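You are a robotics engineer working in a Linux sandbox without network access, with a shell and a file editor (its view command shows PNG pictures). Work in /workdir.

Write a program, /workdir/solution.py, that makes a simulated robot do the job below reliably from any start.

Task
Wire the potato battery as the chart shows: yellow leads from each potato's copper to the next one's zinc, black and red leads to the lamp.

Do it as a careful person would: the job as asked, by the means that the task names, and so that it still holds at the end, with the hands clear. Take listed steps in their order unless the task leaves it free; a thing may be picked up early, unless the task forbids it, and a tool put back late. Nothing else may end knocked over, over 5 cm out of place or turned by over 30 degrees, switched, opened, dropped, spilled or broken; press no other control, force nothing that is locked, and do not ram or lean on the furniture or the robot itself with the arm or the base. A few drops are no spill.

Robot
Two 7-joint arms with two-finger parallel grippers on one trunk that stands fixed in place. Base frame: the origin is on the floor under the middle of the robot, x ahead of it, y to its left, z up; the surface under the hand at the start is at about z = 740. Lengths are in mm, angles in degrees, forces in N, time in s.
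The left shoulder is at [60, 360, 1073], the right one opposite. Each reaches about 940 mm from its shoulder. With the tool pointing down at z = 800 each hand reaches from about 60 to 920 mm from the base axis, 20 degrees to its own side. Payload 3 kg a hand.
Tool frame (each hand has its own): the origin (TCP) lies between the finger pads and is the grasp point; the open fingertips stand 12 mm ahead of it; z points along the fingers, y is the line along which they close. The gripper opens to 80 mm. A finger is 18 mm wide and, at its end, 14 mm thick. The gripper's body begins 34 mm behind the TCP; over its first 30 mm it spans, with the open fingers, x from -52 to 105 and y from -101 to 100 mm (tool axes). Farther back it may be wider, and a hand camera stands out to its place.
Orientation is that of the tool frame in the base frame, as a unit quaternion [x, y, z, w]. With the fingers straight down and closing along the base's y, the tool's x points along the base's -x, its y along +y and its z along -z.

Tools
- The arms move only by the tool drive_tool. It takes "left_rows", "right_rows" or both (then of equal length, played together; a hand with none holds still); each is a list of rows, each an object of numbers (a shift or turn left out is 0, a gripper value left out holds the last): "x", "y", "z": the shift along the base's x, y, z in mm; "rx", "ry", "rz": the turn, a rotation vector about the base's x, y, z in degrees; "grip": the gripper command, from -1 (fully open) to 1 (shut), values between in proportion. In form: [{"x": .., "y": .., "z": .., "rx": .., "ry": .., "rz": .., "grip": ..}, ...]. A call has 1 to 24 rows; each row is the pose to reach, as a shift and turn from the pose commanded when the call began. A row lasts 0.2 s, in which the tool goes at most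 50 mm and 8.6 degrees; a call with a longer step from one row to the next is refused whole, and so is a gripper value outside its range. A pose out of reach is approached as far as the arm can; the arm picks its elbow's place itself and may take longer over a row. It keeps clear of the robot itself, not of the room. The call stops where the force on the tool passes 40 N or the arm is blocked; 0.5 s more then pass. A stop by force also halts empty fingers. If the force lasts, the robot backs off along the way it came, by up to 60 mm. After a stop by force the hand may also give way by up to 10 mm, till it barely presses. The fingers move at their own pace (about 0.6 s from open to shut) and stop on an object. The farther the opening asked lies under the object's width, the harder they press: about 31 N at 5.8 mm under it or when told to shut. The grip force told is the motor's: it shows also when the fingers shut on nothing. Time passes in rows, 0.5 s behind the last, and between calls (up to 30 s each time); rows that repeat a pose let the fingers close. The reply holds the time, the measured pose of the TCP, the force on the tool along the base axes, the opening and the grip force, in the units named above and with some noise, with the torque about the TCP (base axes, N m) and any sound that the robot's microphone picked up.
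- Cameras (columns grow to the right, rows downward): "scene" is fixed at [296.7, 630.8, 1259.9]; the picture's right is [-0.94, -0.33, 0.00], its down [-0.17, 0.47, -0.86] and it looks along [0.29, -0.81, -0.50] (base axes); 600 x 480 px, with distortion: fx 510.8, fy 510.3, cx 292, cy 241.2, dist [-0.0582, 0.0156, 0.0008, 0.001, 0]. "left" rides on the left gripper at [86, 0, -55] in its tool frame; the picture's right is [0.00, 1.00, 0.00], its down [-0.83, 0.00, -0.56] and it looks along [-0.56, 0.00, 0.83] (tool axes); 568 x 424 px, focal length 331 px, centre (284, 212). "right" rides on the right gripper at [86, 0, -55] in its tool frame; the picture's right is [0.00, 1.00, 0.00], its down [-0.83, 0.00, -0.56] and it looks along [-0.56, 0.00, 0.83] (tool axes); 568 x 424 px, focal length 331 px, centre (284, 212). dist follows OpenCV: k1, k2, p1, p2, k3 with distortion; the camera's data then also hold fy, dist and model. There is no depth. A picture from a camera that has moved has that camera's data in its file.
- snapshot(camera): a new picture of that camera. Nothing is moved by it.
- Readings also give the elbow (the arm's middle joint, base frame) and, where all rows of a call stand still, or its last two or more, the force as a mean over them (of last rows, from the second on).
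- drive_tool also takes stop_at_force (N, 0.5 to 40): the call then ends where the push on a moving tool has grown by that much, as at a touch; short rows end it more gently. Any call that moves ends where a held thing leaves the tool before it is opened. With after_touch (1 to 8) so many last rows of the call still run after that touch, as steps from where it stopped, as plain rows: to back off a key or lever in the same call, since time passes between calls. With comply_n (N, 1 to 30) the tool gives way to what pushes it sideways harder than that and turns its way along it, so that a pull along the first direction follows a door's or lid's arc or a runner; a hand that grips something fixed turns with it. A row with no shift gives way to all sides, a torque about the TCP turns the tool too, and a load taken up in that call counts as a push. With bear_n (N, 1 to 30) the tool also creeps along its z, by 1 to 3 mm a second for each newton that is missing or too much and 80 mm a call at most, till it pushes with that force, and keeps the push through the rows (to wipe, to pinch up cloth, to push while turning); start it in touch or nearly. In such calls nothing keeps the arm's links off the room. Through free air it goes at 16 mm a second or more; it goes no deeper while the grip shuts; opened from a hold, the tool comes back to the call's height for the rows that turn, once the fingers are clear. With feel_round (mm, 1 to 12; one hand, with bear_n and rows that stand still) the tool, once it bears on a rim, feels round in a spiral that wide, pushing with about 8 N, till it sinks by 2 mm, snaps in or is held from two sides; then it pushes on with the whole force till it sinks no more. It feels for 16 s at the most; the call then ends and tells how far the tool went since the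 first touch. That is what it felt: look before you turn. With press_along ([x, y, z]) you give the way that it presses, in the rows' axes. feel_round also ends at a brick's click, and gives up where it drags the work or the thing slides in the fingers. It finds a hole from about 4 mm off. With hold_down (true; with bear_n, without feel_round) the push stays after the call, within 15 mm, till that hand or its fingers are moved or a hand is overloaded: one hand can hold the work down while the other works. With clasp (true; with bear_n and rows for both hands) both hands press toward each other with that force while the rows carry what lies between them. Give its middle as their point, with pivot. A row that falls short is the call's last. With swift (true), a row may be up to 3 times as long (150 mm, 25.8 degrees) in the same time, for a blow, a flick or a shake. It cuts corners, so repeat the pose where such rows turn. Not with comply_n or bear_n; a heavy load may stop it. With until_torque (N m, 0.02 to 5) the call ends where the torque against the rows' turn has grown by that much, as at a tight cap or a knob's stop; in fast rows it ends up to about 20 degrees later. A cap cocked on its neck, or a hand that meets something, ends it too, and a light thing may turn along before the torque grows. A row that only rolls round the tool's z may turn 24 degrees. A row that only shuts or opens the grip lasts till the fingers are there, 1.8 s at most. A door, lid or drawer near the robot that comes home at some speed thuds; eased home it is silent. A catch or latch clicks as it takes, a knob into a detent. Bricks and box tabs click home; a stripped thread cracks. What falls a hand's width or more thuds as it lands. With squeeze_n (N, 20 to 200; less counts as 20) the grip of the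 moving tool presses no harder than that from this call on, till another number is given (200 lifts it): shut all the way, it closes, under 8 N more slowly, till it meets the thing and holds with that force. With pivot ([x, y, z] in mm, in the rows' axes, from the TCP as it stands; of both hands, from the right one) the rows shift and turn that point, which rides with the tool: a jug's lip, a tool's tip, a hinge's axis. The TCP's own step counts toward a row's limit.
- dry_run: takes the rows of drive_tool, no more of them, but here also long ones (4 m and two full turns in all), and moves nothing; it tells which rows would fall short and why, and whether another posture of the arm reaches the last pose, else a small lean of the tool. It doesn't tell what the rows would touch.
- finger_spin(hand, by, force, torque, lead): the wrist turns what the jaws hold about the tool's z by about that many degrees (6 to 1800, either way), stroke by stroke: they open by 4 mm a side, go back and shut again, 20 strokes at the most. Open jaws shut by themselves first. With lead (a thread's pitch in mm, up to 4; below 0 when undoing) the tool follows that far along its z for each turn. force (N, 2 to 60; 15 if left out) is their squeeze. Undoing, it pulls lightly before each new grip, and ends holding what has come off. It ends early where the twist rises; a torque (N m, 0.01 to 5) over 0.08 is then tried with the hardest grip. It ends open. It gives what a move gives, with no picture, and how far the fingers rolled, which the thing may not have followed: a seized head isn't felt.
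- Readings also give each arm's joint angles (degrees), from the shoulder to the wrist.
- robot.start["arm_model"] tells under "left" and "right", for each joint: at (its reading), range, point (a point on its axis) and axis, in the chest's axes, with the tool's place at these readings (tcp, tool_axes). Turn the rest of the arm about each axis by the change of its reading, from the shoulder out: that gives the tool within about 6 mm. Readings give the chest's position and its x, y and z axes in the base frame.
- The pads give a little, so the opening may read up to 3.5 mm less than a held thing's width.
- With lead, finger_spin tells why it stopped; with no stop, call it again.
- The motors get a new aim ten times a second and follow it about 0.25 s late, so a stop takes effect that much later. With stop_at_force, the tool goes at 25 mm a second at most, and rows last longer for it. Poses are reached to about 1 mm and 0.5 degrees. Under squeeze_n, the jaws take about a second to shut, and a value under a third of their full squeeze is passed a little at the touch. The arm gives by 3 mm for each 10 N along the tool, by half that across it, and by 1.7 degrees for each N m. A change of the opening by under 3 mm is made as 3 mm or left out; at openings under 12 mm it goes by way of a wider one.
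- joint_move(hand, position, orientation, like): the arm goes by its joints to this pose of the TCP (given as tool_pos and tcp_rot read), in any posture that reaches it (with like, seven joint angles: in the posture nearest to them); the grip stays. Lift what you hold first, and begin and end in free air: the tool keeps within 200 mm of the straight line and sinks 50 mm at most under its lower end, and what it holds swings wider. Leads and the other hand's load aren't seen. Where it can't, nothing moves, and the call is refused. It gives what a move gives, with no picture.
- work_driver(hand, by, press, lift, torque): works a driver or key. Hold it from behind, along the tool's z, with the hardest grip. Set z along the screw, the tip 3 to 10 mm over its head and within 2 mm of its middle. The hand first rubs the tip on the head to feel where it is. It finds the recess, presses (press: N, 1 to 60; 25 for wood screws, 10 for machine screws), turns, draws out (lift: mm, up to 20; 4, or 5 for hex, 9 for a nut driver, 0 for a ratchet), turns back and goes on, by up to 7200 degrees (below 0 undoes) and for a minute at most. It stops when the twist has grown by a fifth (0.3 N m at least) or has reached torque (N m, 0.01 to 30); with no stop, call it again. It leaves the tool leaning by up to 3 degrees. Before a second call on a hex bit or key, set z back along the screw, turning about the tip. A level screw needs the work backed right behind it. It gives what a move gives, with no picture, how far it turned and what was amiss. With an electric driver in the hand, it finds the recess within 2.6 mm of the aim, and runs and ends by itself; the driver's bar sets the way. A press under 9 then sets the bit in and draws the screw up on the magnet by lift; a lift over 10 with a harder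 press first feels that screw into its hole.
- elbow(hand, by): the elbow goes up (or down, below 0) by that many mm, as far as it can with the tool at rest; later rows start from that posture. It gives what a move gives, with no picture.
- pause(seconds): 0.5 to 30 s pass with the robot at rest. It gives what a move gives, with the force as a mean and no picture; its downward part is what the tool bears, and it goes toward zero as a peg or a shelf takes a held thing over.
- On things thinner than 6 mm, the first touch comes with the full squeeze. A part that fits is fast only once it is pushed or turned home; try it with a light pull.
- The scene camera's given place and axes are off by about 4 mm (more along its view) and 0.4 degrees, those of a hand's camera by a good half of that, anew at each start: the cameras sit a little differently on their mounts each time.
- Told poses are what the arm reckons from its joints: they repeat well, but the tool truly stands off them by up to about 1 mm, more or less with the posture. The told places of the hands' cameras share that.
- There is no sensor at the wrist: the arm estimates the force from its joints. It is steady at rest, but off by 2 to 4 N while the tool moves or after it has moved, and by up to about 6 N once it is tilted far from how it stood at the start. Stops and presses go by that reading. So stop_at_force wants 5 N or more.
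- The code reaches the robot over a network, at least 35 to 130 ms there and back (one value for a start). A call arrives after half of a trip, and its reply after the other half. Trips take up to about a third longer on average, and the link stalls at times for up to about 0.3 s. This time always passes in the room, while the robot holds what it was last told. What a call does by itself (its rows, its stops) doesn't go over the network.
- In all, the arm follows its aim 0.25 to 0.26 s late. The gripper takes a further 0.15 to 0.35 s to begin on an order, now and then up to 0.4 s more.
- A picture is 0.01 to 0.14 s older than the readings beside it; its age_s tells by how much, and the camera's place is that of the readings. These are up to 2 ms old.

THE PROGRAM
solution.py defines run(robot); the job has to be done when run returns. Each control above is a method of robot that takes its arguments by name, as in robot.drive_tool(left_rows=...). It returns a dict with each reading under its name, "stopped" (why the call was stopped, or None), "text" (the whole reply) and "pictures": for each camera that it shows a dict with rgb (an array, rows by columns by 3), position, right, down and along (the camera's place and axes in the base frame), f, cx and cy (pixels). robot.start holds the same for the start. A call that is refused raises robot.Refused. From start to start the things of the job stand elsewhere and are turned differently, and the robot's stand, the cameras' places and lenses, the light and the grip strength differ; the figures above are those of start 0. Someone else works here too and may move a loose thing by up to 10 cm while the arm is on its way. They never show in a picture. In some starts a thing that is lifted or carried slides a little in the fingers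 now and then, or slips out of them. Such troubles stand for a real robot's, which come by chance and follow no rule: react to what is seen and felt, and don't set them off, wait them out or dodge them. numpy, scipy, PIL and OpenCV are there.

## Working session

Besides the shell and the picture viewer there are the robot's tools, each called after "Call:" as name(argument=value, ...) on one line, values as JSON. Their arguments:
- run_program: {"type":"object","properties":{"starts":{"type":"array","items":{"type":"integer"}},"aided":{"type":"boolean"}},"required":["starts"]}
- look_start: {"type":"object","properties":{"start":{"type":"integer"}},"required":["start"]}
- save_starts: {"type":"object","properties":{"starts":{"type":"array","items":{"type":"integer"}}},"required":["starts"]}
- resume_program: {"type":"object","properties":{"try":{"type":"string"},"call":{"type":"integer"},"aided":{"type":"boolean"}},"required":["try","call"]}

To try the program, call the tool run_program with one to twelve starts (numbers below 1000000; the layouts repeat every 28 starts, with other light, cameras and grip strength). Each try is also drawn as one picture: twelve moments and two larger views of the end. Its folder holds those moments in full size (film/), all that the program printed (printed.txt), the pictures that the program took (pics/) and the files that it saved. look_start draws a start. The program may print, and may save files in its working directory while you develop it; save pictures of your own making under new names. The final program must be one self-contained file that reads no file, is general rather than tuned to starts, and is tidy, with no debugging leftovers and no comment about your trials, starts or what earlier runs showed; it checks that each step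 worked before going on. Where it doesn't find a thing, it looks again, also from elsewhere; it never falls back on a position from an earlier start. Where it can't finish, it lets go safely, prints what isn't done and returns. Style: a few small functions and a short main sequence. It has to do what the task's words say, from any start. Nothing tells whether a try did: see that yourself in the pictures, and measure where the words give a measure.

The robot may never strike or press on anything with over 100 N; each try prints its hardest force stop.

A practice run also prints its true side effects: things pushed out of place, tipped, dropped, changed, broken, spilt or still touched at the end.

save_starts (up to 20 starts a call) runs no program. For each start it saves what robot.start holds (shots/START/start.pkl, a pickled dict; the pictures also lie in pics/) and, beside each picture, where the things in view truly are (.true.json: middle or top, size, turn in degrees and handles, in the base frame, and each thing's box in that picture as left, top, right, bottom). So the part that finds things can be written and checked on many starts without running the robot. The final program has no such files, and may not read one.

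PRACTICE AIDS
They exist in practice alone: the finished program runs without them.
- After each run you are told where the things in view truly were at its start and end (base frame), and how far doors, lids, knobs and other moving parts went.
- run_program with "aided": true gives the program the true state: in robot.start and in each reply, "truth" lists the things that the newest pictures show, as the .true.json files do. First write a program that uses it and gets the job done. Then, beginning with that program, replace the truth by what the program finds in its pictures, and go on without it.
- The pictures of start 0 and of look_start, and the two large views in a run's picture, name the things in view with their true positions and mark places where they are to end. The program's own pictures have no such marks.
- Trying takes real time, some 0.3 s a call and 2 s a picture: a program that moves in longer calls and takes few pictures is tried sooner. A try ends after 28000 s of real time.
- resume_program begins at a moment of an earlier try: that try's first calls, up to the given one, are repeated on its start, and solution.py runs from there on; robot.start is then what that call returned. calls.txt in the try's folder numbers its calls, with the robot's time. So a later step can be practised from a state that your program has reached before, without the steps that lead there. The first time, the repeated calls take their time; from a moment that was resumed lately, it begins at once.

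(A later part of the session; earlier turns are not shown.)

```bash
cd /workdir && cat src/50_plugs.py src/55_hanging.py src/60_layout.py
```

```text
# ---------------------------------------------------------------- plugs

@kept
def plug_map(picture, kind):
    """From 0 to 1: how much each pixel has the colour of such a plug's body."""
    def near(warm, yellow, warm_spread, yellow_spread):
        return np.exp(-(((picture.warm - warm) / warm_spread) ** 2 + ((picture.yellow - yellow) / yellow_spread) ** 2) ** 2 / 2)

    if kind == "copper":
        return near(0.58, 0.62, 0.22, 0.3) * np.clip((picture.light - 3.5) / 0.4, 0, 1)
    if kind == "red":
        return near(1.0, 0.05, 0.42, 0.22)
    if kind == "black":
        return near(0, 0, 0.15, 0.15) * np.clip((4.55 - picture.light) / 0.35, 0, 1)
    return near(0, 0, 0.09, 0.09) * np.clip((picture.light - 3.9) / 0.3, 0, 1)


class Plug:
    """A plug as seen: the middle of its body, its axis (towards the tip) and how well it fits the pictures.

    A copper plug also has the direction of its strip's width; for round pins that is zero.
    """

    def __init__(self, kind, middle, axis, score=0.0, strip=np.zeros(3)):
        self.kind, self.middle, self.axis, self.score, self.strip, self.colour = kind, middle, axis, score, strip, None

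    def at(self, along):
        return self.middle + np.multiply.outer(along, self.axis)

    def in_tool(self, pose):
        return Plug(self.kind, (self.middle - pose[0]) @ pose[1], self.axis @ pose[1], self.score, self.strip @ pose[1])

    def clamped(self):
        """The plug, given in a tool's axes, as the closed pads align it."""
        return Plug(self.kind, self.middle * [1, 0, 1], unit(self.axis * [1, 0, 1]), self.score, self.strip)

    def in_room(self, pose):
        return Plug(self.kind, pose[0] + pose[1] @ self.middle, pose[1] @ self.axis, self.score, pose[1] @ self.strip)


def outline_of_body():
    """Points round the body's outline: along its axis (-1 to 1), across it, and on its end faces' rims."""
    rim = np.radians([15, 35, 55, 125, 145, 165])
    sides = [(along, across, 0) for along in np.linspace(-0.8, 0.8, 5) for across in (-1, 1)]
    return np.array(sides + [(end, np.cos(a), end * np.sin(a)) for end in (-1, 1) for a in rim])


OUTLINE = outline_of_body()


def plug_fit(picture, colour, middles, axes, blur):
    """How well each pose explains one picture, and how much of it the picture shows."""
    view = middles - picture.eye
    gap = blur * np.linalg.norm(view[0]) / picture.f
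    across = unit(np.cross(axes, view))
    rim = np.cross(across, axes) * -np.sign((axes * view).sum(1))[:, None]
    basis = np.stack([axes, across, rim], 1)

    def pixels(local):
        return picture.project(middles[:, None] + np.asarray(local, float) @ basis)

    def contrast(a, b):
        return np.tanh(np.linalg.norm(sample(picture.log, a) - sample(picture.log, b), axis=-1) / 0.5)

    size = np.array([BODY / 2, RADIUS, RADIUS])
    inner, outer, core = pixels(OUTLINE * (size - gap)), pixels(OUTLINE * (size + gap)), pixels(OUTLINE * size * 0.55)
    pin, left, right = (pixels([(BODY / 2 + along, off, 0) for along in (6, 9, 12, 15)]) for off in (0, -5, 5))
    sleeve = pixels([(-BODY / 2 - along, off, 0) for along in (2, 5) for off in (-1.5, 1.5)])
    edge = contrast(inner, outer) + sample(colour, inner) - 0.7 * sample(colour, outer) + 0.5 * sample(colour, core)
    ends = 0.3 * np.minimum(contrast(pin, left), contrast(pin, right)).mean(1) + 0.15 * sample(colour, sleeve).mean(1)
    shown = sample(picture.clear, outer)
    return ((edge * shown).mean(1) + ends * shown.mean(1)) / 2.5, shown.mean(1)


def search(scores, poses, blurs):
    """Draws ever narrower round the best poses (middle and axis); returns the very best and its score."""
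    draw = np.random.default_rng(0).normal
    for blur in blurs:
        poses[:, 3:] = unit(poses[:, 3:])
        score = scores(poses, blur)
        best = poses[np.argsort(-score)[:30]]
        alike = best * np.where(best[:, 3:] @ best[0, 3:] < 0, -1, 1)[:, None] ** [0, 0, 0, 1, 1, 1]
        scatter = np.linalg.cholesky(np.cov(alike.T) + np.diag(np.repeat([0.1, 0.005], 3) ** 2))
        drawn = best[np.minimum(np.abs(draw(size=280) * 10), 29).astype(int)] + 0.7 * draw(size=(280, 6)) @ scatter.T
        poses = np.r_[best, drawn, best * [1, 1, 1, -1, -1, -1]]
    return best[0, :3], best[0, 3:], score.max()


def scattered(middle, axis, spread, lean):
    shifts, leans = np.random.default_rng(1).normal(size=(2, 1200, 3))
    return np.c_[middle + shifts * spread, axis + leans * lean]


def likeness(pictures, kind, middles, axes, blur):
    fits = np.array([plug_fit(picture, plug_map(picture, kind), middles, axes, blur) for picture in pictures])
    return fits[:, 0].sum(0) / np.maximum(fits[:, 1].sum(0), 0.7 * len(pictures))


def fit_plug(pictures, kind, middle, axis, spread, lean):
    """The pose near a guess that explains the pictures' colours best."""
    def scores(poses, blur):
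        return likeness(pictures, kind, poses[:, :3], poses[:, 3:], blur) - (poses[:, 3:] @ axis < 0)

    return Plug(kind, *search(scores, scattered(middle, axis, spread, lean), np.geomspace(np.clip(spread, 1.5, 3.5), 1.2, 9)))


def fit_at_end(pictures, kind, end, along):
    """The plug at a cord's end, where the cord may be kinked."""
    def scores(poses, blur):
        return likeness(pictures, kind, poses[:, :3], poses[:, 3:], blur) - (poses[:, 3:] @ along < -0.1)

    fits = []
    for lean, offsets in ((0.3, [21]), (0.7, [21]), (0.35, [8, -5, -17])):
        poses = scattered(end, along, 4.0, lean)
        poses[:, :3] += np.resize(offsets, (len(poses), 1)) * unit(poses[:, 3:])
        fits.append(search(scores, poses, np.geomspace(3.5, 1.2, 9)))
    return Plug(kind, *max(fits, key=lambda fit: fit[2]))


@functools.lru_cache
def sharp_edges(kind, from_behind):
    """Points on a plug's edges with their outward normals: along the axis, across it, and towards the far front rim."""
    def arc(along, radius, side, degrees):
        return [(along, radius * c, radius * s, 0.72 * s, c, 0.72 * s)
                for c, s in zip(np.cos(np.radians(degrees)), side * np.sin(np.radians(degrees)))]

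    def flanks(alongs, radius):
        return [(along, side * radius, 0, 0, side, 0) for along in alongs for side in (-1, 1)]

    rows = flanks(np.linspace(-9, 11, 5), RADIUS) + arc(13, RADIUS, 1, (25, 45, 65, 115, 135, 155))
    rows += arc(-12.3, 6.3, -1, (20, 35, 50, 130, 145, 160))
    if from_behind:
        rows += arc(-12, 6.3, 1, (45, 75, 105, 135)) + arc(-20.1, 2.4, -1, (20, 45, 135, 160)) + flanks([-18.6], 2.6)
    else:
        rows += arc(13, RADIUS, -1, range(30, 151, 20))
    rows += [(REACH, across, 1.8 * (kind == "copper"), 0.72, 0, 0.72) for across in (-0.3, -0.1, 0.1, 0.3)]
    return np.array(rows + flanks((22, 25.5), 1.7) * (kind != "copper"))


def sharpness(picture, kind, poses, blur):
    """How strongly a close picture changes across the edges of a plug in each pose."""
    middles, axes = poses[:, :3], poses[:, 3:]
    view = middles - picture.eye
    gap, from_behind = blur * np.linalg.norm(view[0]) / picture.f, bool(axes[0] @ view[0] > 0)
    across, edges = unit(np.cross(axes, view)), sharp_edges(kind, from_behind)
    basis = np.stack([axes, across, np.cross(across, axes) * (-1 if from_behind else 1)], 1)
    inner, outer = (picture.lookup(picture.log, middles[:, None] + (edges[:, :3] + k * gap * edges[:, 3:]) @ basis) for k in (-1, 1))
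    step = np.linalg.norm(inner - outer, axis=-1)
    return (step / (step + 0.3)).mean(1)


def sharpen(pictures, plug):
    """The plug's pose, made exact by its edges in close pictures."""
    def scores(poses, blur):
        return np.mean([sharpness(picture, plug.kind, poses, blur) for picture in pictures], 0) - (poses[:, 3:] @ plug.axis < 0.9)

    return Plug(plug.kind, *search(scores, scattered(plug.middle, plug.axis, 1.2, 0.08), np.geomspace(2.5, 0.9, 10)))


def fit_held(picture, pose, plug):
    """A plug between the pads, in the tool's axes; it may have slid or swivelled there from where it was."""
    position, R = pose
    grey = np.exp(-((picture.warm / 0.16) ** 2 + (picture.yellow / 0.16) ** 2) ** 2 / 2)
    colour = grey if plug.kind in ("zinc", "black") else np.clip(picture.warm / 0.2 - 0.75, 0, 1)
    inside = np.r_[box_points((-12, -4, 4), (-4.5, 4.5), [0]), box_points([-12], (-3.5, 3.5), (-4, 4)), box_points((-15, -18), (-2, 2), [0])]

    def scores(poses, blur):
        middles, axes = position + poses[:, :3] @ R.T, poses[:, 3:] @ R.T
        basis = np.stack([axes, np.broadcast_to(R[:, 1], axes.shape), np.cross(axes, R[:, 1])], 1)
        filled = picture.lookup(colour, middles[:, None] + inside @ basis).mean(1)
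        skew = 0.004 * poses[:, 1] ** 2 + 12 * poses[:, 4] ** 2 + (poses[:, 3:] @ plug.axis < 0.6)
        return sharpness(picture, plug.kind, np.c_[middles, axes], blur) + 0.4 * (filled - 1) - skew

    def unmoved(poses, blur):
        change = (poses - np.r_[plug.middle, plug.axis]) * [1, 0, 1, 33, 0, 33]
        return scores(poses, blur) + 0.055 - 0.01 * (change ** 2).sum(1)

    fits = []
    for judge, swivel, spread in ((unmoved, 0, 0.8), (scores, 0, 1.5), (scores, 0, 4.0), (scores, -16, 3.0), (scores, 16, 3.0)):
        M = turn(Y, swivel)
        poses = scattered(M @ plug.middle, M @ plug.axis, [spread, 0.6, spread], [0.03 * spread, 0.005, 0.03 * spread])
        fits.append(search(judge, poses, np.geomspace(2.2, 0.9, 10)))
    return Plug(plug.kind, *max(fits, key=lambda fit: fit[2]), plug.strip)


def blob_map(picture, kind, distance):
    """Peaks at 1 in the middle of patches that have a plug's colour and are at least as wide."""
    colour, size = plug_map(picture, kind), 3.5 * picture.f / distance
    return (cv2.GaussianBlur(colour, (0, 0), size) - cv2.GaussianBlur(colour, (0, 0), 4 * size)) * 1.6 * picture.clear


# ---------------------------------------------------------------- what hangs in the air

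def hanging_cord(pictures, colour, top):
    """Points along the cord of one colour that hangs from a point; the pictures look along y."""
    maps, found = [cord_map(picture, colour) for picture in pictures], []
    for picture, image in zip(pictures, maps):
        rays = picture.ray(crest_pixels(image))[:, None]
        points = picture.eye + rays * (top[1] + np.arange(-90.0, 90)[:, None] - picture.eye[1]) / rays[..., 1:2]
        score = np.min([other.lookup(seen, points) for other, seen in zip(pictures, maps)], 0)
        score *= (np.abs(points[..., 0] - top[0]) < 90) & (np.abs(points[..., 2] - top[2] + 230) < 200)
        found.append(points[np.arange(len(points)), score.argmax(1)][score.max(1) > 0.45])
    return thin_out(np.concatenate(found))


def hanging_plugs(pictures, cord, kinds):
    """The plugs at a hanging cord's lower ends, the lowest first."""
    ends = [point for point, group in zip(cord, cKDTree(cord).query_ball_point(cord, 9.0)) if point[2] <= cord[group, 2].min()]
    plugs = []
    for end, kind in itertools.product(sorted(ends, key=lambda point: point[2])[:5], kinds):
        plug = fit_at_end(pictures, kind, end, -Z)
        if plug.score > 0.6:
            plugs.append(plug)
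    distinct = [plug for plug in plugs if all(np.linalg.norm(plug.middle - other.middle) > 10 or other.score <= plug.score for other in plugs)]
    return sorted(distinct, key=lambda plug: plug.middle[2])


def strip_direction(pictures, plug):
    """The direction of a copper strip's width, from how wide it looks in each picture."""
    first = unit(np.cross(plug.axis, X))
    options = np.array([turn(plug.axis, roll) @ first for roll in range(0, 180, 2)])
    offsets, shifts, score = np.arange(-8, 8.1, 0.2), np.arange(-1.2, 1.25, 0.1)[:, None], 0
    for picture in pictures:
        across = unit(np.cross(plug.axis, plug.middle - picture.eye))
        patch = picture.lookup(picture.log, plug.at(BODY / 2 + np.arange(7.0, 14, 0.5))[:, None] + offsets[:, None] * across)
        step = np.pad(np.linalg.norm(np.median(patch[:, 4:] - patch[:, :-4], 0), axis=1), 2)
        warm, yellow = patch[..., 0] - patch[..., 1], patch[..., 1] - patch[..., 2]
        copper = np.cumsum(np.median(np.clip((warm - 0.28) / 0.15, -1, 1) * (yellow > warm / 4), 0))
        facing = np.abs(options @ across)
        half = 3.55 * facing + 0.7 * np.sqrt(1 - facing ** 2)
        edges = sum(np.interp(shifts + side * half, offsets, step / (step + 0.25) + side * 0.07 * copper) for side in (-1, 1))
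        score = score + (edges - 0.2 * shifts ** 2).max(0)
    return options[score.argmax()]


# ---------------------------------------------------------------- what lies on the table

def survey(rig, middle):
    """Overlapping pictures of the whole table, taken by both hands."""
    pictures = []
    for row, (x, lean) in enumerate(((-200, 20), (-110, 15), (-20, 28))):
        for column in range(4)[::(-1) ** row]:
            goals = {}
            for hand, first in (("left", 455), ("right", 25)):
                eye = middle + [x, first - 135 * min(column, 3 - (hand == "left")) - 45 * (row % 2), 275]
                goals[hand] = rig.within_reach(hand, viewpoint(eye, eye + turn(Y, -lean) @ -Z, -X))
            rig.move(goals)
            pictures += [rig.look(hand) for hand in HANDS if column < 3 or hand == "right"]
    return pictures


def directions(points):
    """Each cord point's direction, and whether the cord runs evenly on both sides of it."""
    along, even = np.zeros((len(points), 3)), np.zeros(len(points), bool)
    for i, group in enumerate(cKDTree(points).query_ball_point(points, 11.0)):
        middle = points[group].mean(0)
        spread, axes = np.linalg.eigh((points[group] - middle).T @ (points[group] - middle))
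        along[i] = axes[:, 2]
        even[i] = spread[2] > 0.88 * (spread.sum() + 1) and np.linalg.norm(points[i] - middle) < 2.5
    return along, even


def lies_under(points):
    """For each cord point, whether its smooth run of cord passes under another run."""
    along, even = directions(points)
    pairs = cKDTree(points).query_pairs(26, output_type="ndarray")
    gaps = np.diff(points[pairs], axis=1)
    aside = np.linalg.norm(np.cross(gaps, along[pairs]), axis=2).max(1)
    pairs = pairs[even[pairs].all(1) & (aside < 1.5 + 0.25 * np.linalg.norm(gaps[:, 0], axis=1))]
    run = csgraph.connected_components(sparse.coo_matrix((np.ones(len(pairs)), pairs.T), (len(points),) * 2))[1]
    middles, owner = points[pairs].mean(1), run[pairs[:, 0]]
    overlapping = cKDTree(middles[:, :2]).query_ball_point(middles[:, :2], 2.5)
    covered = [np.any((middles[group, 2] > middles[i, 2] + 3) & (owner[group] != owner[i])) for i, group in enumerate(overlapping)]
    return np.bincount(owner, covered, len(points))[run] > 2


def cord_ends(points):
    """The places where traced cords end, each with its outward direction."""
    ends = []
    for point, group in zip(points, cKDTree(points).query_ball_point(points, 14.0)):
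        outward = point - points[group].mean(0)
        last = np.linalg.norm(outward) > 4 and ((points[group] - point) @ unit(outward)).max() < 0.8
        if last and all(np.linalg.norm(point - end) > 8 for end, _ in ends):
            ends.append((point, unit(outward)))
    return ends


class Layout:
    """The cords and loose plugs that a survey shows; seated are the holes that have a plug in them."""

    def __init__(self, pictures, scenery, seated):
        self.pictures, self.scenery, self.seated, self.plugs = pictures, scenery, np.reshape(seated, (-1, 3)), []
        self.cords = {colour: trace_cords(pictures, scenery, colour) for colour in COLOURS}
        self.find_racked()
        for kind in ("copper", "red", "black"):
            self.find_lying(kind, 0.87 if kind == "black" else 0.8)
        bodies = cKDTree(np.reshape([plug.at(np.arange(-10.0, 32, 3)) for plug in self.plugs], (-1, 3)))
        self.cords = {colour: points[bodies.query(points)[0] > RADIUS] for colour, points in self.cords.items()}

    def views(self, point):
        return sorted((p for p in self.pictures if self.scenery.shows(p, point)), key=lambda p: np.linalg.norm(p.eye - point))[:6]

    def is_new(self, point):
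        known = [plug.middle for plug in self.plugs] + [*(self.seated + 8 * Z), *(self.seated + 20 * Z), *self.scenery.board.point(LAMP_FITTINGS)]
        return all(np.linalg.norm(point - other) > 11 for other in known) and len(self.views(point)) > 1

    def standing(self, hole, kind):
        """The upright plug in or over a hole that fits the pictures best."""
        middles = hole + box_points((-1.5, 0, 1.5), (-1.5, 0, 1.5), BODY / 2 + np.arange(-2.0, 16))
        scores = likeness(self.views(hole + BODY * Z) or self.pictures, kind, middles, np.tile(-Z, (len(middles), 1)), 1.2)
        return Plug(kind, middles[scores.argmax()], -Z, scores.max())

    def is_empty(self, hole, kind):
        """Whether the pictures show the bare hole, or nothing like a plug in it."""
        sightings = sum(find_hole(p, hole, 2.5) is not None for p in self.pictures if self.scenery.shows(p, hole + 2 * Z))
        return sightings > 3 or self.standing(hole, kind).score < (0.45 if sightings else 0.25 if kind == "zinc" else 0.4)

    def find_racked(self):
        for hole in self.scenery.rack_holes:
            plug = max((self.standing(hole, kind) for kind in ("copper", "red", "black", "zinc")), key=lambda plug: plug.score)
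            if plug.score > 0.6:
                self.plugs.append(self.with_cord(plug, [-1]))

    def find_lying(self, kind, least_score, steepest=0.8):
        maps = [blob_map(picture, kind, 330) for picture in self.pictures]
        peaks = [np.argwhere((image >= cv2.dilate(image, np.ones((11, 11)))) & (image > 0.55))[:, ::-1] for image in maps]
        points, scores = sweep(self.pictures, maps, peaks, self.scenery, np.arange(5.0, 75, 2), 0)
        tried = []
        for point in points[np.argsort(-scores)][:np.sum(scores > 0.45)]:
            if len(tried) < 16 and all(np.linalg.norm(point - other) > 8 for other in tried) and self.is_new(point):
                tried.append(point)
                plug = fit_plug(self.views(point), kind, point, np.zeros(3), 2.0, 1.0)
                if plug.score > least_score and abs(plug.axis[2]) < steepest and self.is_new(plug.middle):
                    self.plugs.append(self.with_cord(plug, (-1, 1)))

    def find_zinc(self, colour, wanted, steepest=0.8):
        """Grey plugs look much like the table, so they are sought only at those ends of the cords where one is wanted."""
        fits = [fit_at_end(self.views(end), "zinc", end, outward) for end, outward in cord_ends(self.cords[colour])
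                if wanted(end) and self.is_new(end + 21 * outward)]
        for plug in sorted(fits, key=lambda plug: -plug.score):
            if plug.score > 0.65 and abs(plug.axis[2]) < steepest and self.is_new(plug.middle):
                round_it = plug.at(np.linspace(-11, 11, 6))[:, None] + np.outer((-8, -4, 4, 8), unit(np.cross(plug.axis, Z)))
                plug.score -= 0.5 * np.mean([p.lookup(cord_map(p, "yellow"), round_it).max(1) for p in self.views(plug.middle)])
                if plug.score > 0.67:
                    self.plugs.append(self.with_cord(plug, (-1, 1), [colour]))

    def with_cord(self, plug, ends, colours=None):
        """The plug, turned so that its cord is behind it, with the cord's colour noted."""
        def evidence(colour, end):
            stub = np.mean([p.lookup(cv2.dilate(cord_map(p, colour), np.ones((3, 3))), plug.at(end * np.array([22.0, 25.0, 28.0])))
                            for p in self.views(plug.middle)])
            beyond = np.sum(np.linalg.norm(self.cords[colour] - plug.at(end * 45.0), axis=1) < 14)
            return stub * (0.4 + 0.6 * min(beyond / 4, 1))

        colours = colours or (["yellow", LAMP_LEAD[plug.kind]] if plug.kind in LAMP_LEAD else [plug.kind])
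        plug.colour, end = max(itertools.product(colours, ends), key=lambda option: evidence(*option))
        if len(colours) > 1 and evidence(plug.colour, end) < 0.1:
            plug.colour = None
        plug.axis = -end * plug.axis
        return plug

    def busyness(self, points):
        """How much the pictures vary round each point; bare surfaces are even."""
        seen = np.array([np.where(self.scenery.shows(p, points), p.lookup(edge_map(p), points), np.inf) for p in self.pictures])
        return np.minimum(np.sort(seen, 0)[1], 1.0)


@kept
def edge_map(picture):
    smooth = cv2.GaussianBlur(picture.log, (0, 0), 1.0)
    return cv2.morphologyEx(smooth, cv2.MORPH_GRADIENT, np.ones((5, 5))).max(2)
```

```bash
cd /workdir && cat src/70_grasp.py src/75_take.py
```

```text
# ---------------------------------------------------------------- choosing a grasp

HOUSING = np.r_[box_points((-19, 0, 19), np.linspace(-97, 97, 17), [-34]), box_points((-24, 24), (-100, 0, 100), [-100]),
                box_points((-50, -36), (-16, 0, 16), (-50, -85)), box_points((70, 86, 103), (-13, 0, 13), [-44]),
                box_points((35, 52), [0], [-65]), box_points((-44, 44), (-30, 30), (-110, -200))]


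def finger_points(opening):
    half = np.r_[box_points((-9, 0, 9), opening / 2 + np.array([0, 7, 14]), [12]), box_points((-9, 9), [opening / 2 + 14], [-8]),
                 box_points((-9, 9), [opening / 2 + 21], [-17]), box_points((-9, 9), [opening / 2 + 27], [-27])]
    return np.r_[half, half * [1, -1, 1], box_points((-9, 9), [0], [12])]


class Grasp:
    """A way to take a lead: by a plug, or else by its cord at the target point.

    For a lead that is plugged in, leash is the length of cord up to that end.
    """

    def __init__(self, target, plug, position, R, opening, cost):
        self.target, self.plug, self.position, self.R, self.opening, self.cost = target, plug, position, R, opening, cost
        self.leash, self.dangles = CORD, False


class GraspFinder:
    """Tries hand poses round the plugs and cords of a layout against the scenery."""
    TILTS = [(turn(Y, pitch) @ turn(X, lean), 0.4 * abs(pitch) + 0.7 * abs(lean))
             for pitch in (0, -4, 4, -10, 10, -20, 20) for lean in (0, -4, 4, -10, 10, -20, 20)]
    # Where the target lies between the pads (aside, ahead), and what that costs.
    HOLDS = {"standing": [(0, 7, 0)], "cord": [(0, 6, 0), (0, 8.5, 1.5), (0, 10.6, 3)], "across": [(0, 3, 0), (0, 6.3, 1.5), (0, 8, 3)],
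             "lengthwise": [(aside, 8.5, 4 * abs(aside)) for aside in (0, -4, 4, -8, 8, -12, 12)]}

    def __init__(self, layout):
        self.layout, self.scenery, self.seated, self.loose = layout, layout.scenery, layout.seated, layout.plugs
        wired = list(self.seated + (BODY + 22) * Z)
        heights = self.scenery.with_posts(wired + [plug.middle + 8 * Z for plug in self.loose if plug.axis[2] < -0.8])
        self.tight, self.wide = (cv2.dilate(heights, cv2.getStructuringElement(cv2.MORPH_ELLIPSE, (size, size))) for size in (3, 7))
        self.bare = cv2.dilate(self.scenery.with_posts(wired), np.ones((2, 2)))

    def poses(self, target, along, plug, skews=(0, -25, 25, -45, 45)):
        """The best free pose for each way of turning the hand round a target."""
        standing = abs(along[2]) > 0.8
        heading = np.degrees(np.arctan2(along[1], along[0]))
        for skew, side in itertools.product(range(-75, 91, 15) if standing else skews, (0, 180)):
            off = 0 if standing else np.radians(abs(skew))
            opening = min(18 * abs(np.tan(off)) + (13 if plug else 3) / abs(np.cos(off)) + (8 if plug else 10), 66)
            holds = self.HOLDS["standing" if standing else "cord" if not plug else "across" if off < 1 else "lengthwise"]
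            options = list(itertools.product(self.TILTS[:1] if standing else self.TILTS, holds))
            Rs = frame(-Z, turn(Z, heading + skew + side) @ X) @ np.array([M for (M, _), _ in options])
            places = target - np.einsum("nij,nj->ni", Rs, [(aside, 0, depth) for _, (aside, depth, _) in options])
            fingers = self.clearance(places, Rs, finger_points(opening), self.bare if standing else self.tight)
            housing, margin = (self.clearance(places, Rs, HOUSING, heights) for heights in (self.tight, self.wide))
            costs = [tilt[1] + hold[2] for tilt, hold in options] + 2 * np.clip(6 - margin, 0, 5) + 50 * (margin < 1) + 35 * off + 40 * (off > 1)
            costs = np.where((fingers > -0.4) & (housing > 1), costs, np.inf)
            best = costs.argmin()
            if np.isfinite(costs[best]):
                yield Grasp(target, plug, places[best], Rs[best], opening, costs[best])

    def clearance(self, places, Rs, points, heights):
        points = places[:, None] + points @ Rs.transpose(0, 2, 1)
        return (points[..., 2] - self.scenery.height(points, heights)).min(1)

    def resting(self, point, radius):
        """The point, set onto the surface where it is nearly on it."""
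        floor = self.scenery.height(point) + radius
        return np.r_[point[:2], floor if point[2] < floor + 1.5 else point[2]]

    def on_body(self, plug):
        """Grasps across a plug's body; where there is little room for that, also from tip to sleeve."""
        grasps = list(self.poses(self.resting(plug.middle, RADIUS), plug.axis, plug))
        if all(grasp.cost > 70 for grasp in grasps) and abs(plug.axis[2]) < 0.4:
            grasps += self.poses(self.resting(plug.at((TIP - SLEEVE) / 2), RADIUS), plug.axis, plug, (-60, 60, -70, 70, -80, 80, 90))
        return grasps

    def plug_grasps(self, colour):
        """Grasps on the loose plugs of one colour of lead; those that stand in a rack come first."""
        for plug in (plug for plug in self.loose if plug.colour == colour):
            for grasp in self.on_body(plug):
                grasp.cost += (plug.kind == "zinc") * (30 + 2000 * max(0.78 - plug.score, 0)) - 150 * (plug.axis[2] < -0.8)
                yield grasp

    def free_end_grasps(self, plug):
        """Grasps on or next to the free plug of a lead that is plugged in; best are those from which it will dangle."""
        points = self.layout.cords[plug.colour]
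        to_end = cord_distance(points, plug.at(-24), 4.5 if plug.colour == "yellow" else 7.0) + 4
        for i, grasp in self.pinches(points, to_end < 110):
            grasp.leash, grasp.dangles = CORD - to_end[i], 20 < to_end[i] < 55
            grasp.cost += 1.5 * abs(to_end[i] - 34) + 200 * (not grasp.dangles)
            yield grasp
        among_plugs = np.linalg.norm((self.seated - plug.middle)[:, :2], axis=1).min() < 42
        for grasp in self.on_body(plug):
            grasp.cost += 1200 if among_plugs else 200
            yield grasp

    def tether_grasps(self, colour, anchor, before):
        """Grasps far out on the cord that leaves the anchor; what lay there before or leads to another plug is not part of it."""
        points, others = self.layout.cords[colour], self.seated[np.linalg.norm(self.seated - anchor, axis=1) > 1]
        if colour == "yellow":
            points = points[(cKDTree(before).query(points)[0] > 2.5) & (cord_distance(points, others + CORD_OUTLET) > 160)]
        to_anchor = cord_distance(points, anchor + CORD_OUTLET, 9.0 if colour == "yellow" else 25.0)
        if colour == "red":
            to_anchor = np.where(np.isinf(to_anchor), np.linalg.norm(points - anchor - CORD_OUTLET, axis=1) + 30, to_anchor)
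        for i, grasp in self.pinches(points, (to_anchor > 110) & (to_anchor < CORD + 40)):
            grasp.leash = min(to_anchor[i], CORD - 50)
            grasp.cost += 600 + abs(CORD - 50 - to_anchor[i])
            yield grasp

    def pinches(self, points, allowed):
        """Grasps at even stretches of the allowed cord points, each with its point's number."""
        along, even = directions(points)
        usable = np.flatnonzero(even & (np.abs(along[:, 2]) < 0.7) & allowed)
        for i in usable[np.unique(points[usable] // 8, axis=0, return_index=True)[1]]:
            target = self.resting(points[i], 1.5)
            for grasp in list(self.poses(target, along[i], None)) or self.poses(target, along[i], None, (-60, 60, -69, 69)):
                grasp.cost += 10 * (target[2] < self.scenery.height(target) + 3)
                yield i, grasp

    def maybe_wired(self, points, before):
        """Which cord points a wired lead could reach, and that did not lie there before the wiring began."""
        in_reach = cKDTree(self.seated + (BODY + SLEEVE) * Z).query(points, 2)[0].sum(1) < CORD
        moved = cKDTree(before).query(points)[0] > 4
        return in_reach & np.array([moved[group].mean() > 0.3 for group in cKDTree(points).query_ball_point(points, 15.0)], bool)

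    def cord_grasps(self, colour, before):
        """Grasps on the cords, best near a lead's end; short pieces and what may be wired already are in doubt."""
        points = self.layout.cords[colour]
        to_end = cord_distance(points, [plug.at(-24) for plug in self.loose if plug.colour == colour])
        to_wired = cord_distance(points, self.seated + CORD_OUTLET)
        doubt = 150 * (piece_sizes(points) < 20) + self.maybe_wired(points, before) * np.where(to_end < 70, 100, 500) * (colour == "yellow")
        for i, grasp in self.pinches(points, to_wired > np.minimum(2 * to_end, 200)):
            from_end = min(to_end[i], abs(CORD - to_end[i])) if np.isfinite(to_end[i]) else 90
            grasp.cost += 30 + 0.7 * max(from_end - 50, 0) + doubt[i]
            yield grasp

    def crowding(self, grasp):
        """What else would come between or under the fingers."""
        def count(points, reach):
            x, y, z = np.abs((points - grasp.position) @ grasp.R - [0, 0, -20]).T
            return np.sum((x < 11) & (y < grasp.opening / 2 + reach) & (z < 34))

        cords = np.concatenate(list(self.layout.cords.values()))
        own = np.linalg.norm(cords - grasp.target, axis=1) < (8 if grasp.plug else 0)
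        if not grasp.plug:
            own = cord_distance(cords, [grasp.target], 4.5) < 20
        plugs = np.reshape([plug.at(np.arange(-18.0, 31, 4)) for plug in self.loose if plug is not grasp.plug], (-1, 3))
        soles = grasp.position + box_points((-6, 0, 6), np.outer((-1, 1), grasp.opening / 2 + np.array([4, 11])).ravel(), [10]) @ grasp.R.T
        busy = np.clip(self.layout.busyness(soles) / 0.2 - 1, 0, 1).mean()
        return 70 * (count(cords[~own], 0) > 1) + 25 * (count(cords[~own], 14) > 1) + 300 * (count(plugs, 19) > 0) + 50 * busy

    def urgency(self, targets, colour):
        """Leads near the potatoes get harder to take as the plugs go in, so they come first; above all those on or behind the board."""
        points = self.layout.cords[colour]
        x, y, _ = self.scenery.local(points).T
        on_board = [plug.at(-24) for plug in self.loose if np.all(np.abs(self.scenery.local(plug.middle)[:2] - [0, 20]) < [125, 170])]
        urgent = points[cord_distance(points, [*on_board, *points[(x > 100) & (x < 160) & (np.abs(y - 20) < 170)]]) < 150]
        x, y, _ = self.scenery.local(targets).T
        near = np.select([(np.abs(y) > 235) | (x > 190), x > 60, x > -110], [0, 70, 50], 15)
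        return near + 170 * (cKDTree(urgent).query(targets)[0] < 35)

    def burden(self, grasps, colour):
        """A lead under another one drags that along, and near the table's front edge may throw it off."""
        points = np.concatenate([self.layout.cords[shade] for shade in COLOURS if shade in (colour, "yellow", "red")])
        on_cord = np.reshape([grasp.plug.at(-30) if grasp.plug else grasp.target for grasp in grasps], (-1, 3))
        under = cKDTree(points[lies_under(points)]).query(on_cord)[0] < [15 if grasp.plug else 5 for grasp in grasps]
        return under * np.where(self.scenery.local(on_cord)[:, 0] < -110, 80, 30)

    def ranked(self, found, colour, failures):
        """The grasps, best first; places where one failed come late."""
        targets = np.reshape([grasp.target for grasp in found], (-1, 3))
        for grasp, urgency in zip(found, self.urgency(targets, colour) - self.burden(found, colour)):
            grasp.cost += sum(cost * (np.linalg.norm(grasp.target - place) < reach) for place, reach, cost in failures) - urgency
        found = sorted(found, key=lambda grasp: grasp.cost)[:400]
        for grasp in found:
            grasp.cost += self.crowding(grasp)
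        return sorted(found, key=lambda grasp: grasp.cost)


def cord_distance(points, ends, reach=7.0):
    """Each point's distance along the cords from the nearest of the ends."""
    gaps, nearest = cKDTree(points).query(np.reshape(ends, (-1, 3)))
    if not np.any(gaps < 14):
        return np.full(len(points), np.inf)
    return csgraph.dijkstra(links(points, reach), indices=nearest[gaps < 14], min_only=True)


# ---------------------------------------------------------------- getting ready

def rest(hand):
    return np.array([360.0, 530 * SIDE[hand], 1070]), frame(-Z, -X)


def find_board(rig):
    """The middle of the potatoes, looked for from one place after another."""
    for shift in ([0, 0, 0], [100, 0, 30], [0, 150, 30], [0, -150, 30], [-80, 0, 30]):
        eyes = {"left": np.array([430.0, 100, 1160]) + shift, "right": np.array([430.0, -260, 1160]) + shift}
        rig.move({hand: viewpoint(eye, eye + [110, -40 * SIDE[hand], -420], -X) for hand, eye in eyes.items()})
        middle = rough_board([rig.look(hand) for hand in HANDS])
        if middle is not None:
            return middle
    raise Setback("the board was not seen")


def circle_board(rig, hand, middle):
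    """Pictures of the potatoes from several sides, for the camera's calibration."""
    side, pictures = SIDE[hand], []
    rig.move({OTHER[hand]: rest(OTHER[hand])})
    for bearing, radius in ((120, 60), (75, 170), (30, 30), (140, 40), (215, 150)):
        outward, target = turn(Z, side * bearing) @ X, middle + 30 * side * Y
        rig.move({hand: rig.within_reach(hand, viewpoint(target + radius * outward + 230 * Z, target + 20 * outward, outward))})
        pictures.append(rig.look(hand))
    return pictures


def get_ready(rig, aside):
    """Calibrates the cameras and maps what stands on the table; the views are set aside by some way."""
    middle = find_board(rig)
    overview = survey(rig, middle + aside * Y)
    pictures = overview + [picture for hand in HANDS for picture in circle_board(rig, hand, middle + aside * Y)]
    board, rig.correction = calibrate(pictures, middle)
    rig.tint = {hand: tint_of([p for p in pictures if p.hand == hand], board) for hand in HANDS}
    for picture in pictures:
        picture.tint = rig.tint[picture.hand]
    return Scenery(board, overview)


# ---------------------------------------------------------------- taking a lead up

def way_to(rig, scenery, hand, position, R):
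    """The stations on the way from rest to a pose over the table: the hand turns well clear of chart and wall."""
    above = np.r_[position[:2], scenery.table + 320]
    clear = above - X * max(scenery.local(above)[0] - 70, 0)
    return [rig.within_reach(hand, (clear, R)), rig.within_reach(hand, (above, R)), (position + 70 * Z, R), (position, R)]


def choose_grasp(rig, scenery, grasps, handicap):
    """The best grasp that one of the arms can make."""
    options = [(grasp.cost + handicap[hand] + max(stretch - 740, 0), grasp, hand)
               for grasp in grasps for hand in HANDS if (stretch := rig.stretch(hand, (grasp.position, grasp.R))) < 790]
    for _, grasp, hand in sorted(options, key=lambda option: option[0])[:80]:
        if rig.can_go(hand, way_to(rig, scenery, hand, grasp.position, grasp.R)):
            return grasp, hand
    raise Setback("no way was found to take hold of a lead")


def creep(rig, hand, goal, step, limit):
    """Goes straight to a point in short steps; tells whether it got there without meeting a force."""
    position, R = rig.aim[hand]
    count = int(np.linalg.norm(goal - position) / step) + 1
    for part in np.array_split(np.linspace(position, goal, count + 1)[1:], (count - 1) // 24 + 1):
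        if rig.drive({hand: [(point, R) for point in part]}, stop_at_force=limit):
            return False
    return True


def still_there(picture, grasp, colour):
    """Whether a close picture shows the plug or the cord where the survey had it."""
    image = plug_map(picture, grasp.plug.kind) if grasp.plug else cord_map(picture, colour)
    points = grasp.plug.at(np.array([-8.0, 0, 8])) if grasp.plug else grasp.target
    return picture.lookup(cv2.dilate(image, np.ones((11, 11))), points).mean() > 0.3


def close_on(rig, scenery, hand, grasp, colour):
    """Brings a hand down on a lead and closes it."""
    rig.grip(hand, grasp.opening)
    for station in way_to(rig, scenery, hand, grasp.position, grasp.R)[:-1]:
        rig.move({hand: station})
    if not still_there(rig.look(hand), grasp, colour):
        raise Setback("the lead is no longer where it was seen")
    reached = creep(rig, hand, grasp.position + 8 * Z, 20, 8)
    if not (reached and any(creep(rig, hand, grasp.position + rise * Z, 1.0, 18) for rise in (0 if grasp.plug else -0.7, 2.5))):
        rep(rig, hand, 'down %s' % (rig.pose(hand)[0] - grasp.position))  # dev
        raise Setback("the hand met something above the lead")
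    try:
        width = rig.grip(hand, 0)
        note(rig, 'closed', width, rig.force(hand))  # dev
        if not (2 < width < max(grasp.opening - 10, 16) if grasp.plug else width < 5):
            raise Setback(f"the fingers missed their aim (they are {width} mm apart)")
    except Setback:
        rig.grip(hand, grasp.opening)
        raise


def lift(rig, scenery, hand):
    """Raises a lead gently, away from the table's edges; one that is caught somewhere is set down again."""
    position, R = rig.aim[hand]
    x, y, _ = scenery.local(position)
    inward = scenery.point([(max(x, -75), y, 150 - POTATO_TOP), (np.clip(x, -60, 110), max(y, -370), 400 - POTATO_TOP)])
    stations = [position + 60 * Z, *(rig.within_reach(hand, (point, R))[0] for point in inward[int(x > -75):])]
    for count, goal in enumerate(stations):
        if not creep(rig, hand, goal, 20, 7):
            rep(rig, hand, 'lift')  # dev
            rig.look(hand)  # dev
            for station in [*stations[:count][::-1], position + 25 * Z]:
                creep(rig, hand, station, 20, 10)
            release(rig, scenery, hand)
            raise Setback("the lead got caught or slipped as it was lifted")
        rig.look(hand)  # dev


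def release(rig, scenery, hand):
    """Lets go and draws back; above the plugs the fingers open wide, so that no cord stays hanging on them."""
    if rig.shut[hand] or rig.width(hand) < 10:
        rig.grip(hand, rig.width(hand) + 12)
    across_rows = abs(rig.aim[hand][1][:, 1] @ scenery.board.R[:, 0]) > 0.92
    rig.shift(hand, max(scenery.table + (100 if across_rows else 120) - rig.aim[hand][0][2], 5) * Z, 15)
    rig.grip(hand, 80)
    rig.shift(hand, 45 * Z, 20)


def emptiest(scenery, things, strips):
    """Of some strips across the table, the one with the fewest things in it."""
    y = scenery.local(things)[:, 1]
    return min(strips, key=lambda strip: np.exp(-((y - strip) / 35) ** 2).sum())


def park(rig, scenery, hand, things):
    """Lays the lead in a hand out straight at that hand's end of the table."""
    y, R = emptiest(scenery, things, np.arange(380, 441, 10) if hand == "left" else np.arange(-325, -386, -10)), rest(hand)[1]
    hold_up(rig, scenery, hand)
    for x, height in ((-100, 480), (-100, 310), (10, 150)):
        rig.move({hand: (scenery.point([x, y, height - POTATO_TOP]), R)}, 25)
    spot = rig.within_reach(hand, (scenery.point([130, y, 48 - POTATO_TOP]), R))[0]
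    creep(rig, hand, spot, 20, 8)
    release(rig, scenery, hand)
    return spot


def raise_over(rig, scenery, hand, anchor, leash):
    """Lifts the free end of a lead that is plugged in at the anchor, as high as the cord lets it without a pull."""
    outlet, start = anchor + (BODY + SLEEVE) * Z, rig.aim[hand][0] + 50 * Z
    aside = -(max(scenery.local(anchor)[0], 0) + 10) * X - 45 * SIDE[hand] * Y
    top = outlet + aside + np.sqrt((0.86 * leash) ** 2 - aside @ aside) * Z
    for station in (start, (start + top) / 2, top):
        if not creep(rig, hand, station, 20, 7):
            raise Setback("the free end got caught or slipped as it was lifted")


def lay_in_front(rig, scenery, hand, anchor, leash, things):
    """Sets down the free end of a lead that is plugged in at the anchor towards the front, as far as the cord lets it."""
    near, outlet = np.clip(scenery.local(anchor)[1], -100, 130), anchor + (BODY + SLEEVE) * Z
    y = emptiest(scenery, things[scenery.local(things)[:, 0] < -100], near + np.array([0, -25, 25, -50, 50]))
    way = (scenery.point([-140, y, 0]) - outlet) * [1, 1, 0]
    spot = outlet + way * min(1, 0.8 * leash / np.linalg.norm(way))
    position, R = rig.aim[hand]
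    rig.move({hand: (np.r_[(position[:2] + outlet[:2]) / 2, outlet[2] + min(110, 0.6 * leash)], level_with(R[:, 2], -Z) @ R)}, 25)
    for station in (spot + 45 * Z, spot + (-20 if scenery.local(spot)[0] < -120 else 25) * Z):
        if not creep(rig, hand, station, 20, 7):
            break
    release(rig, scenery, hand)
    return spot
```

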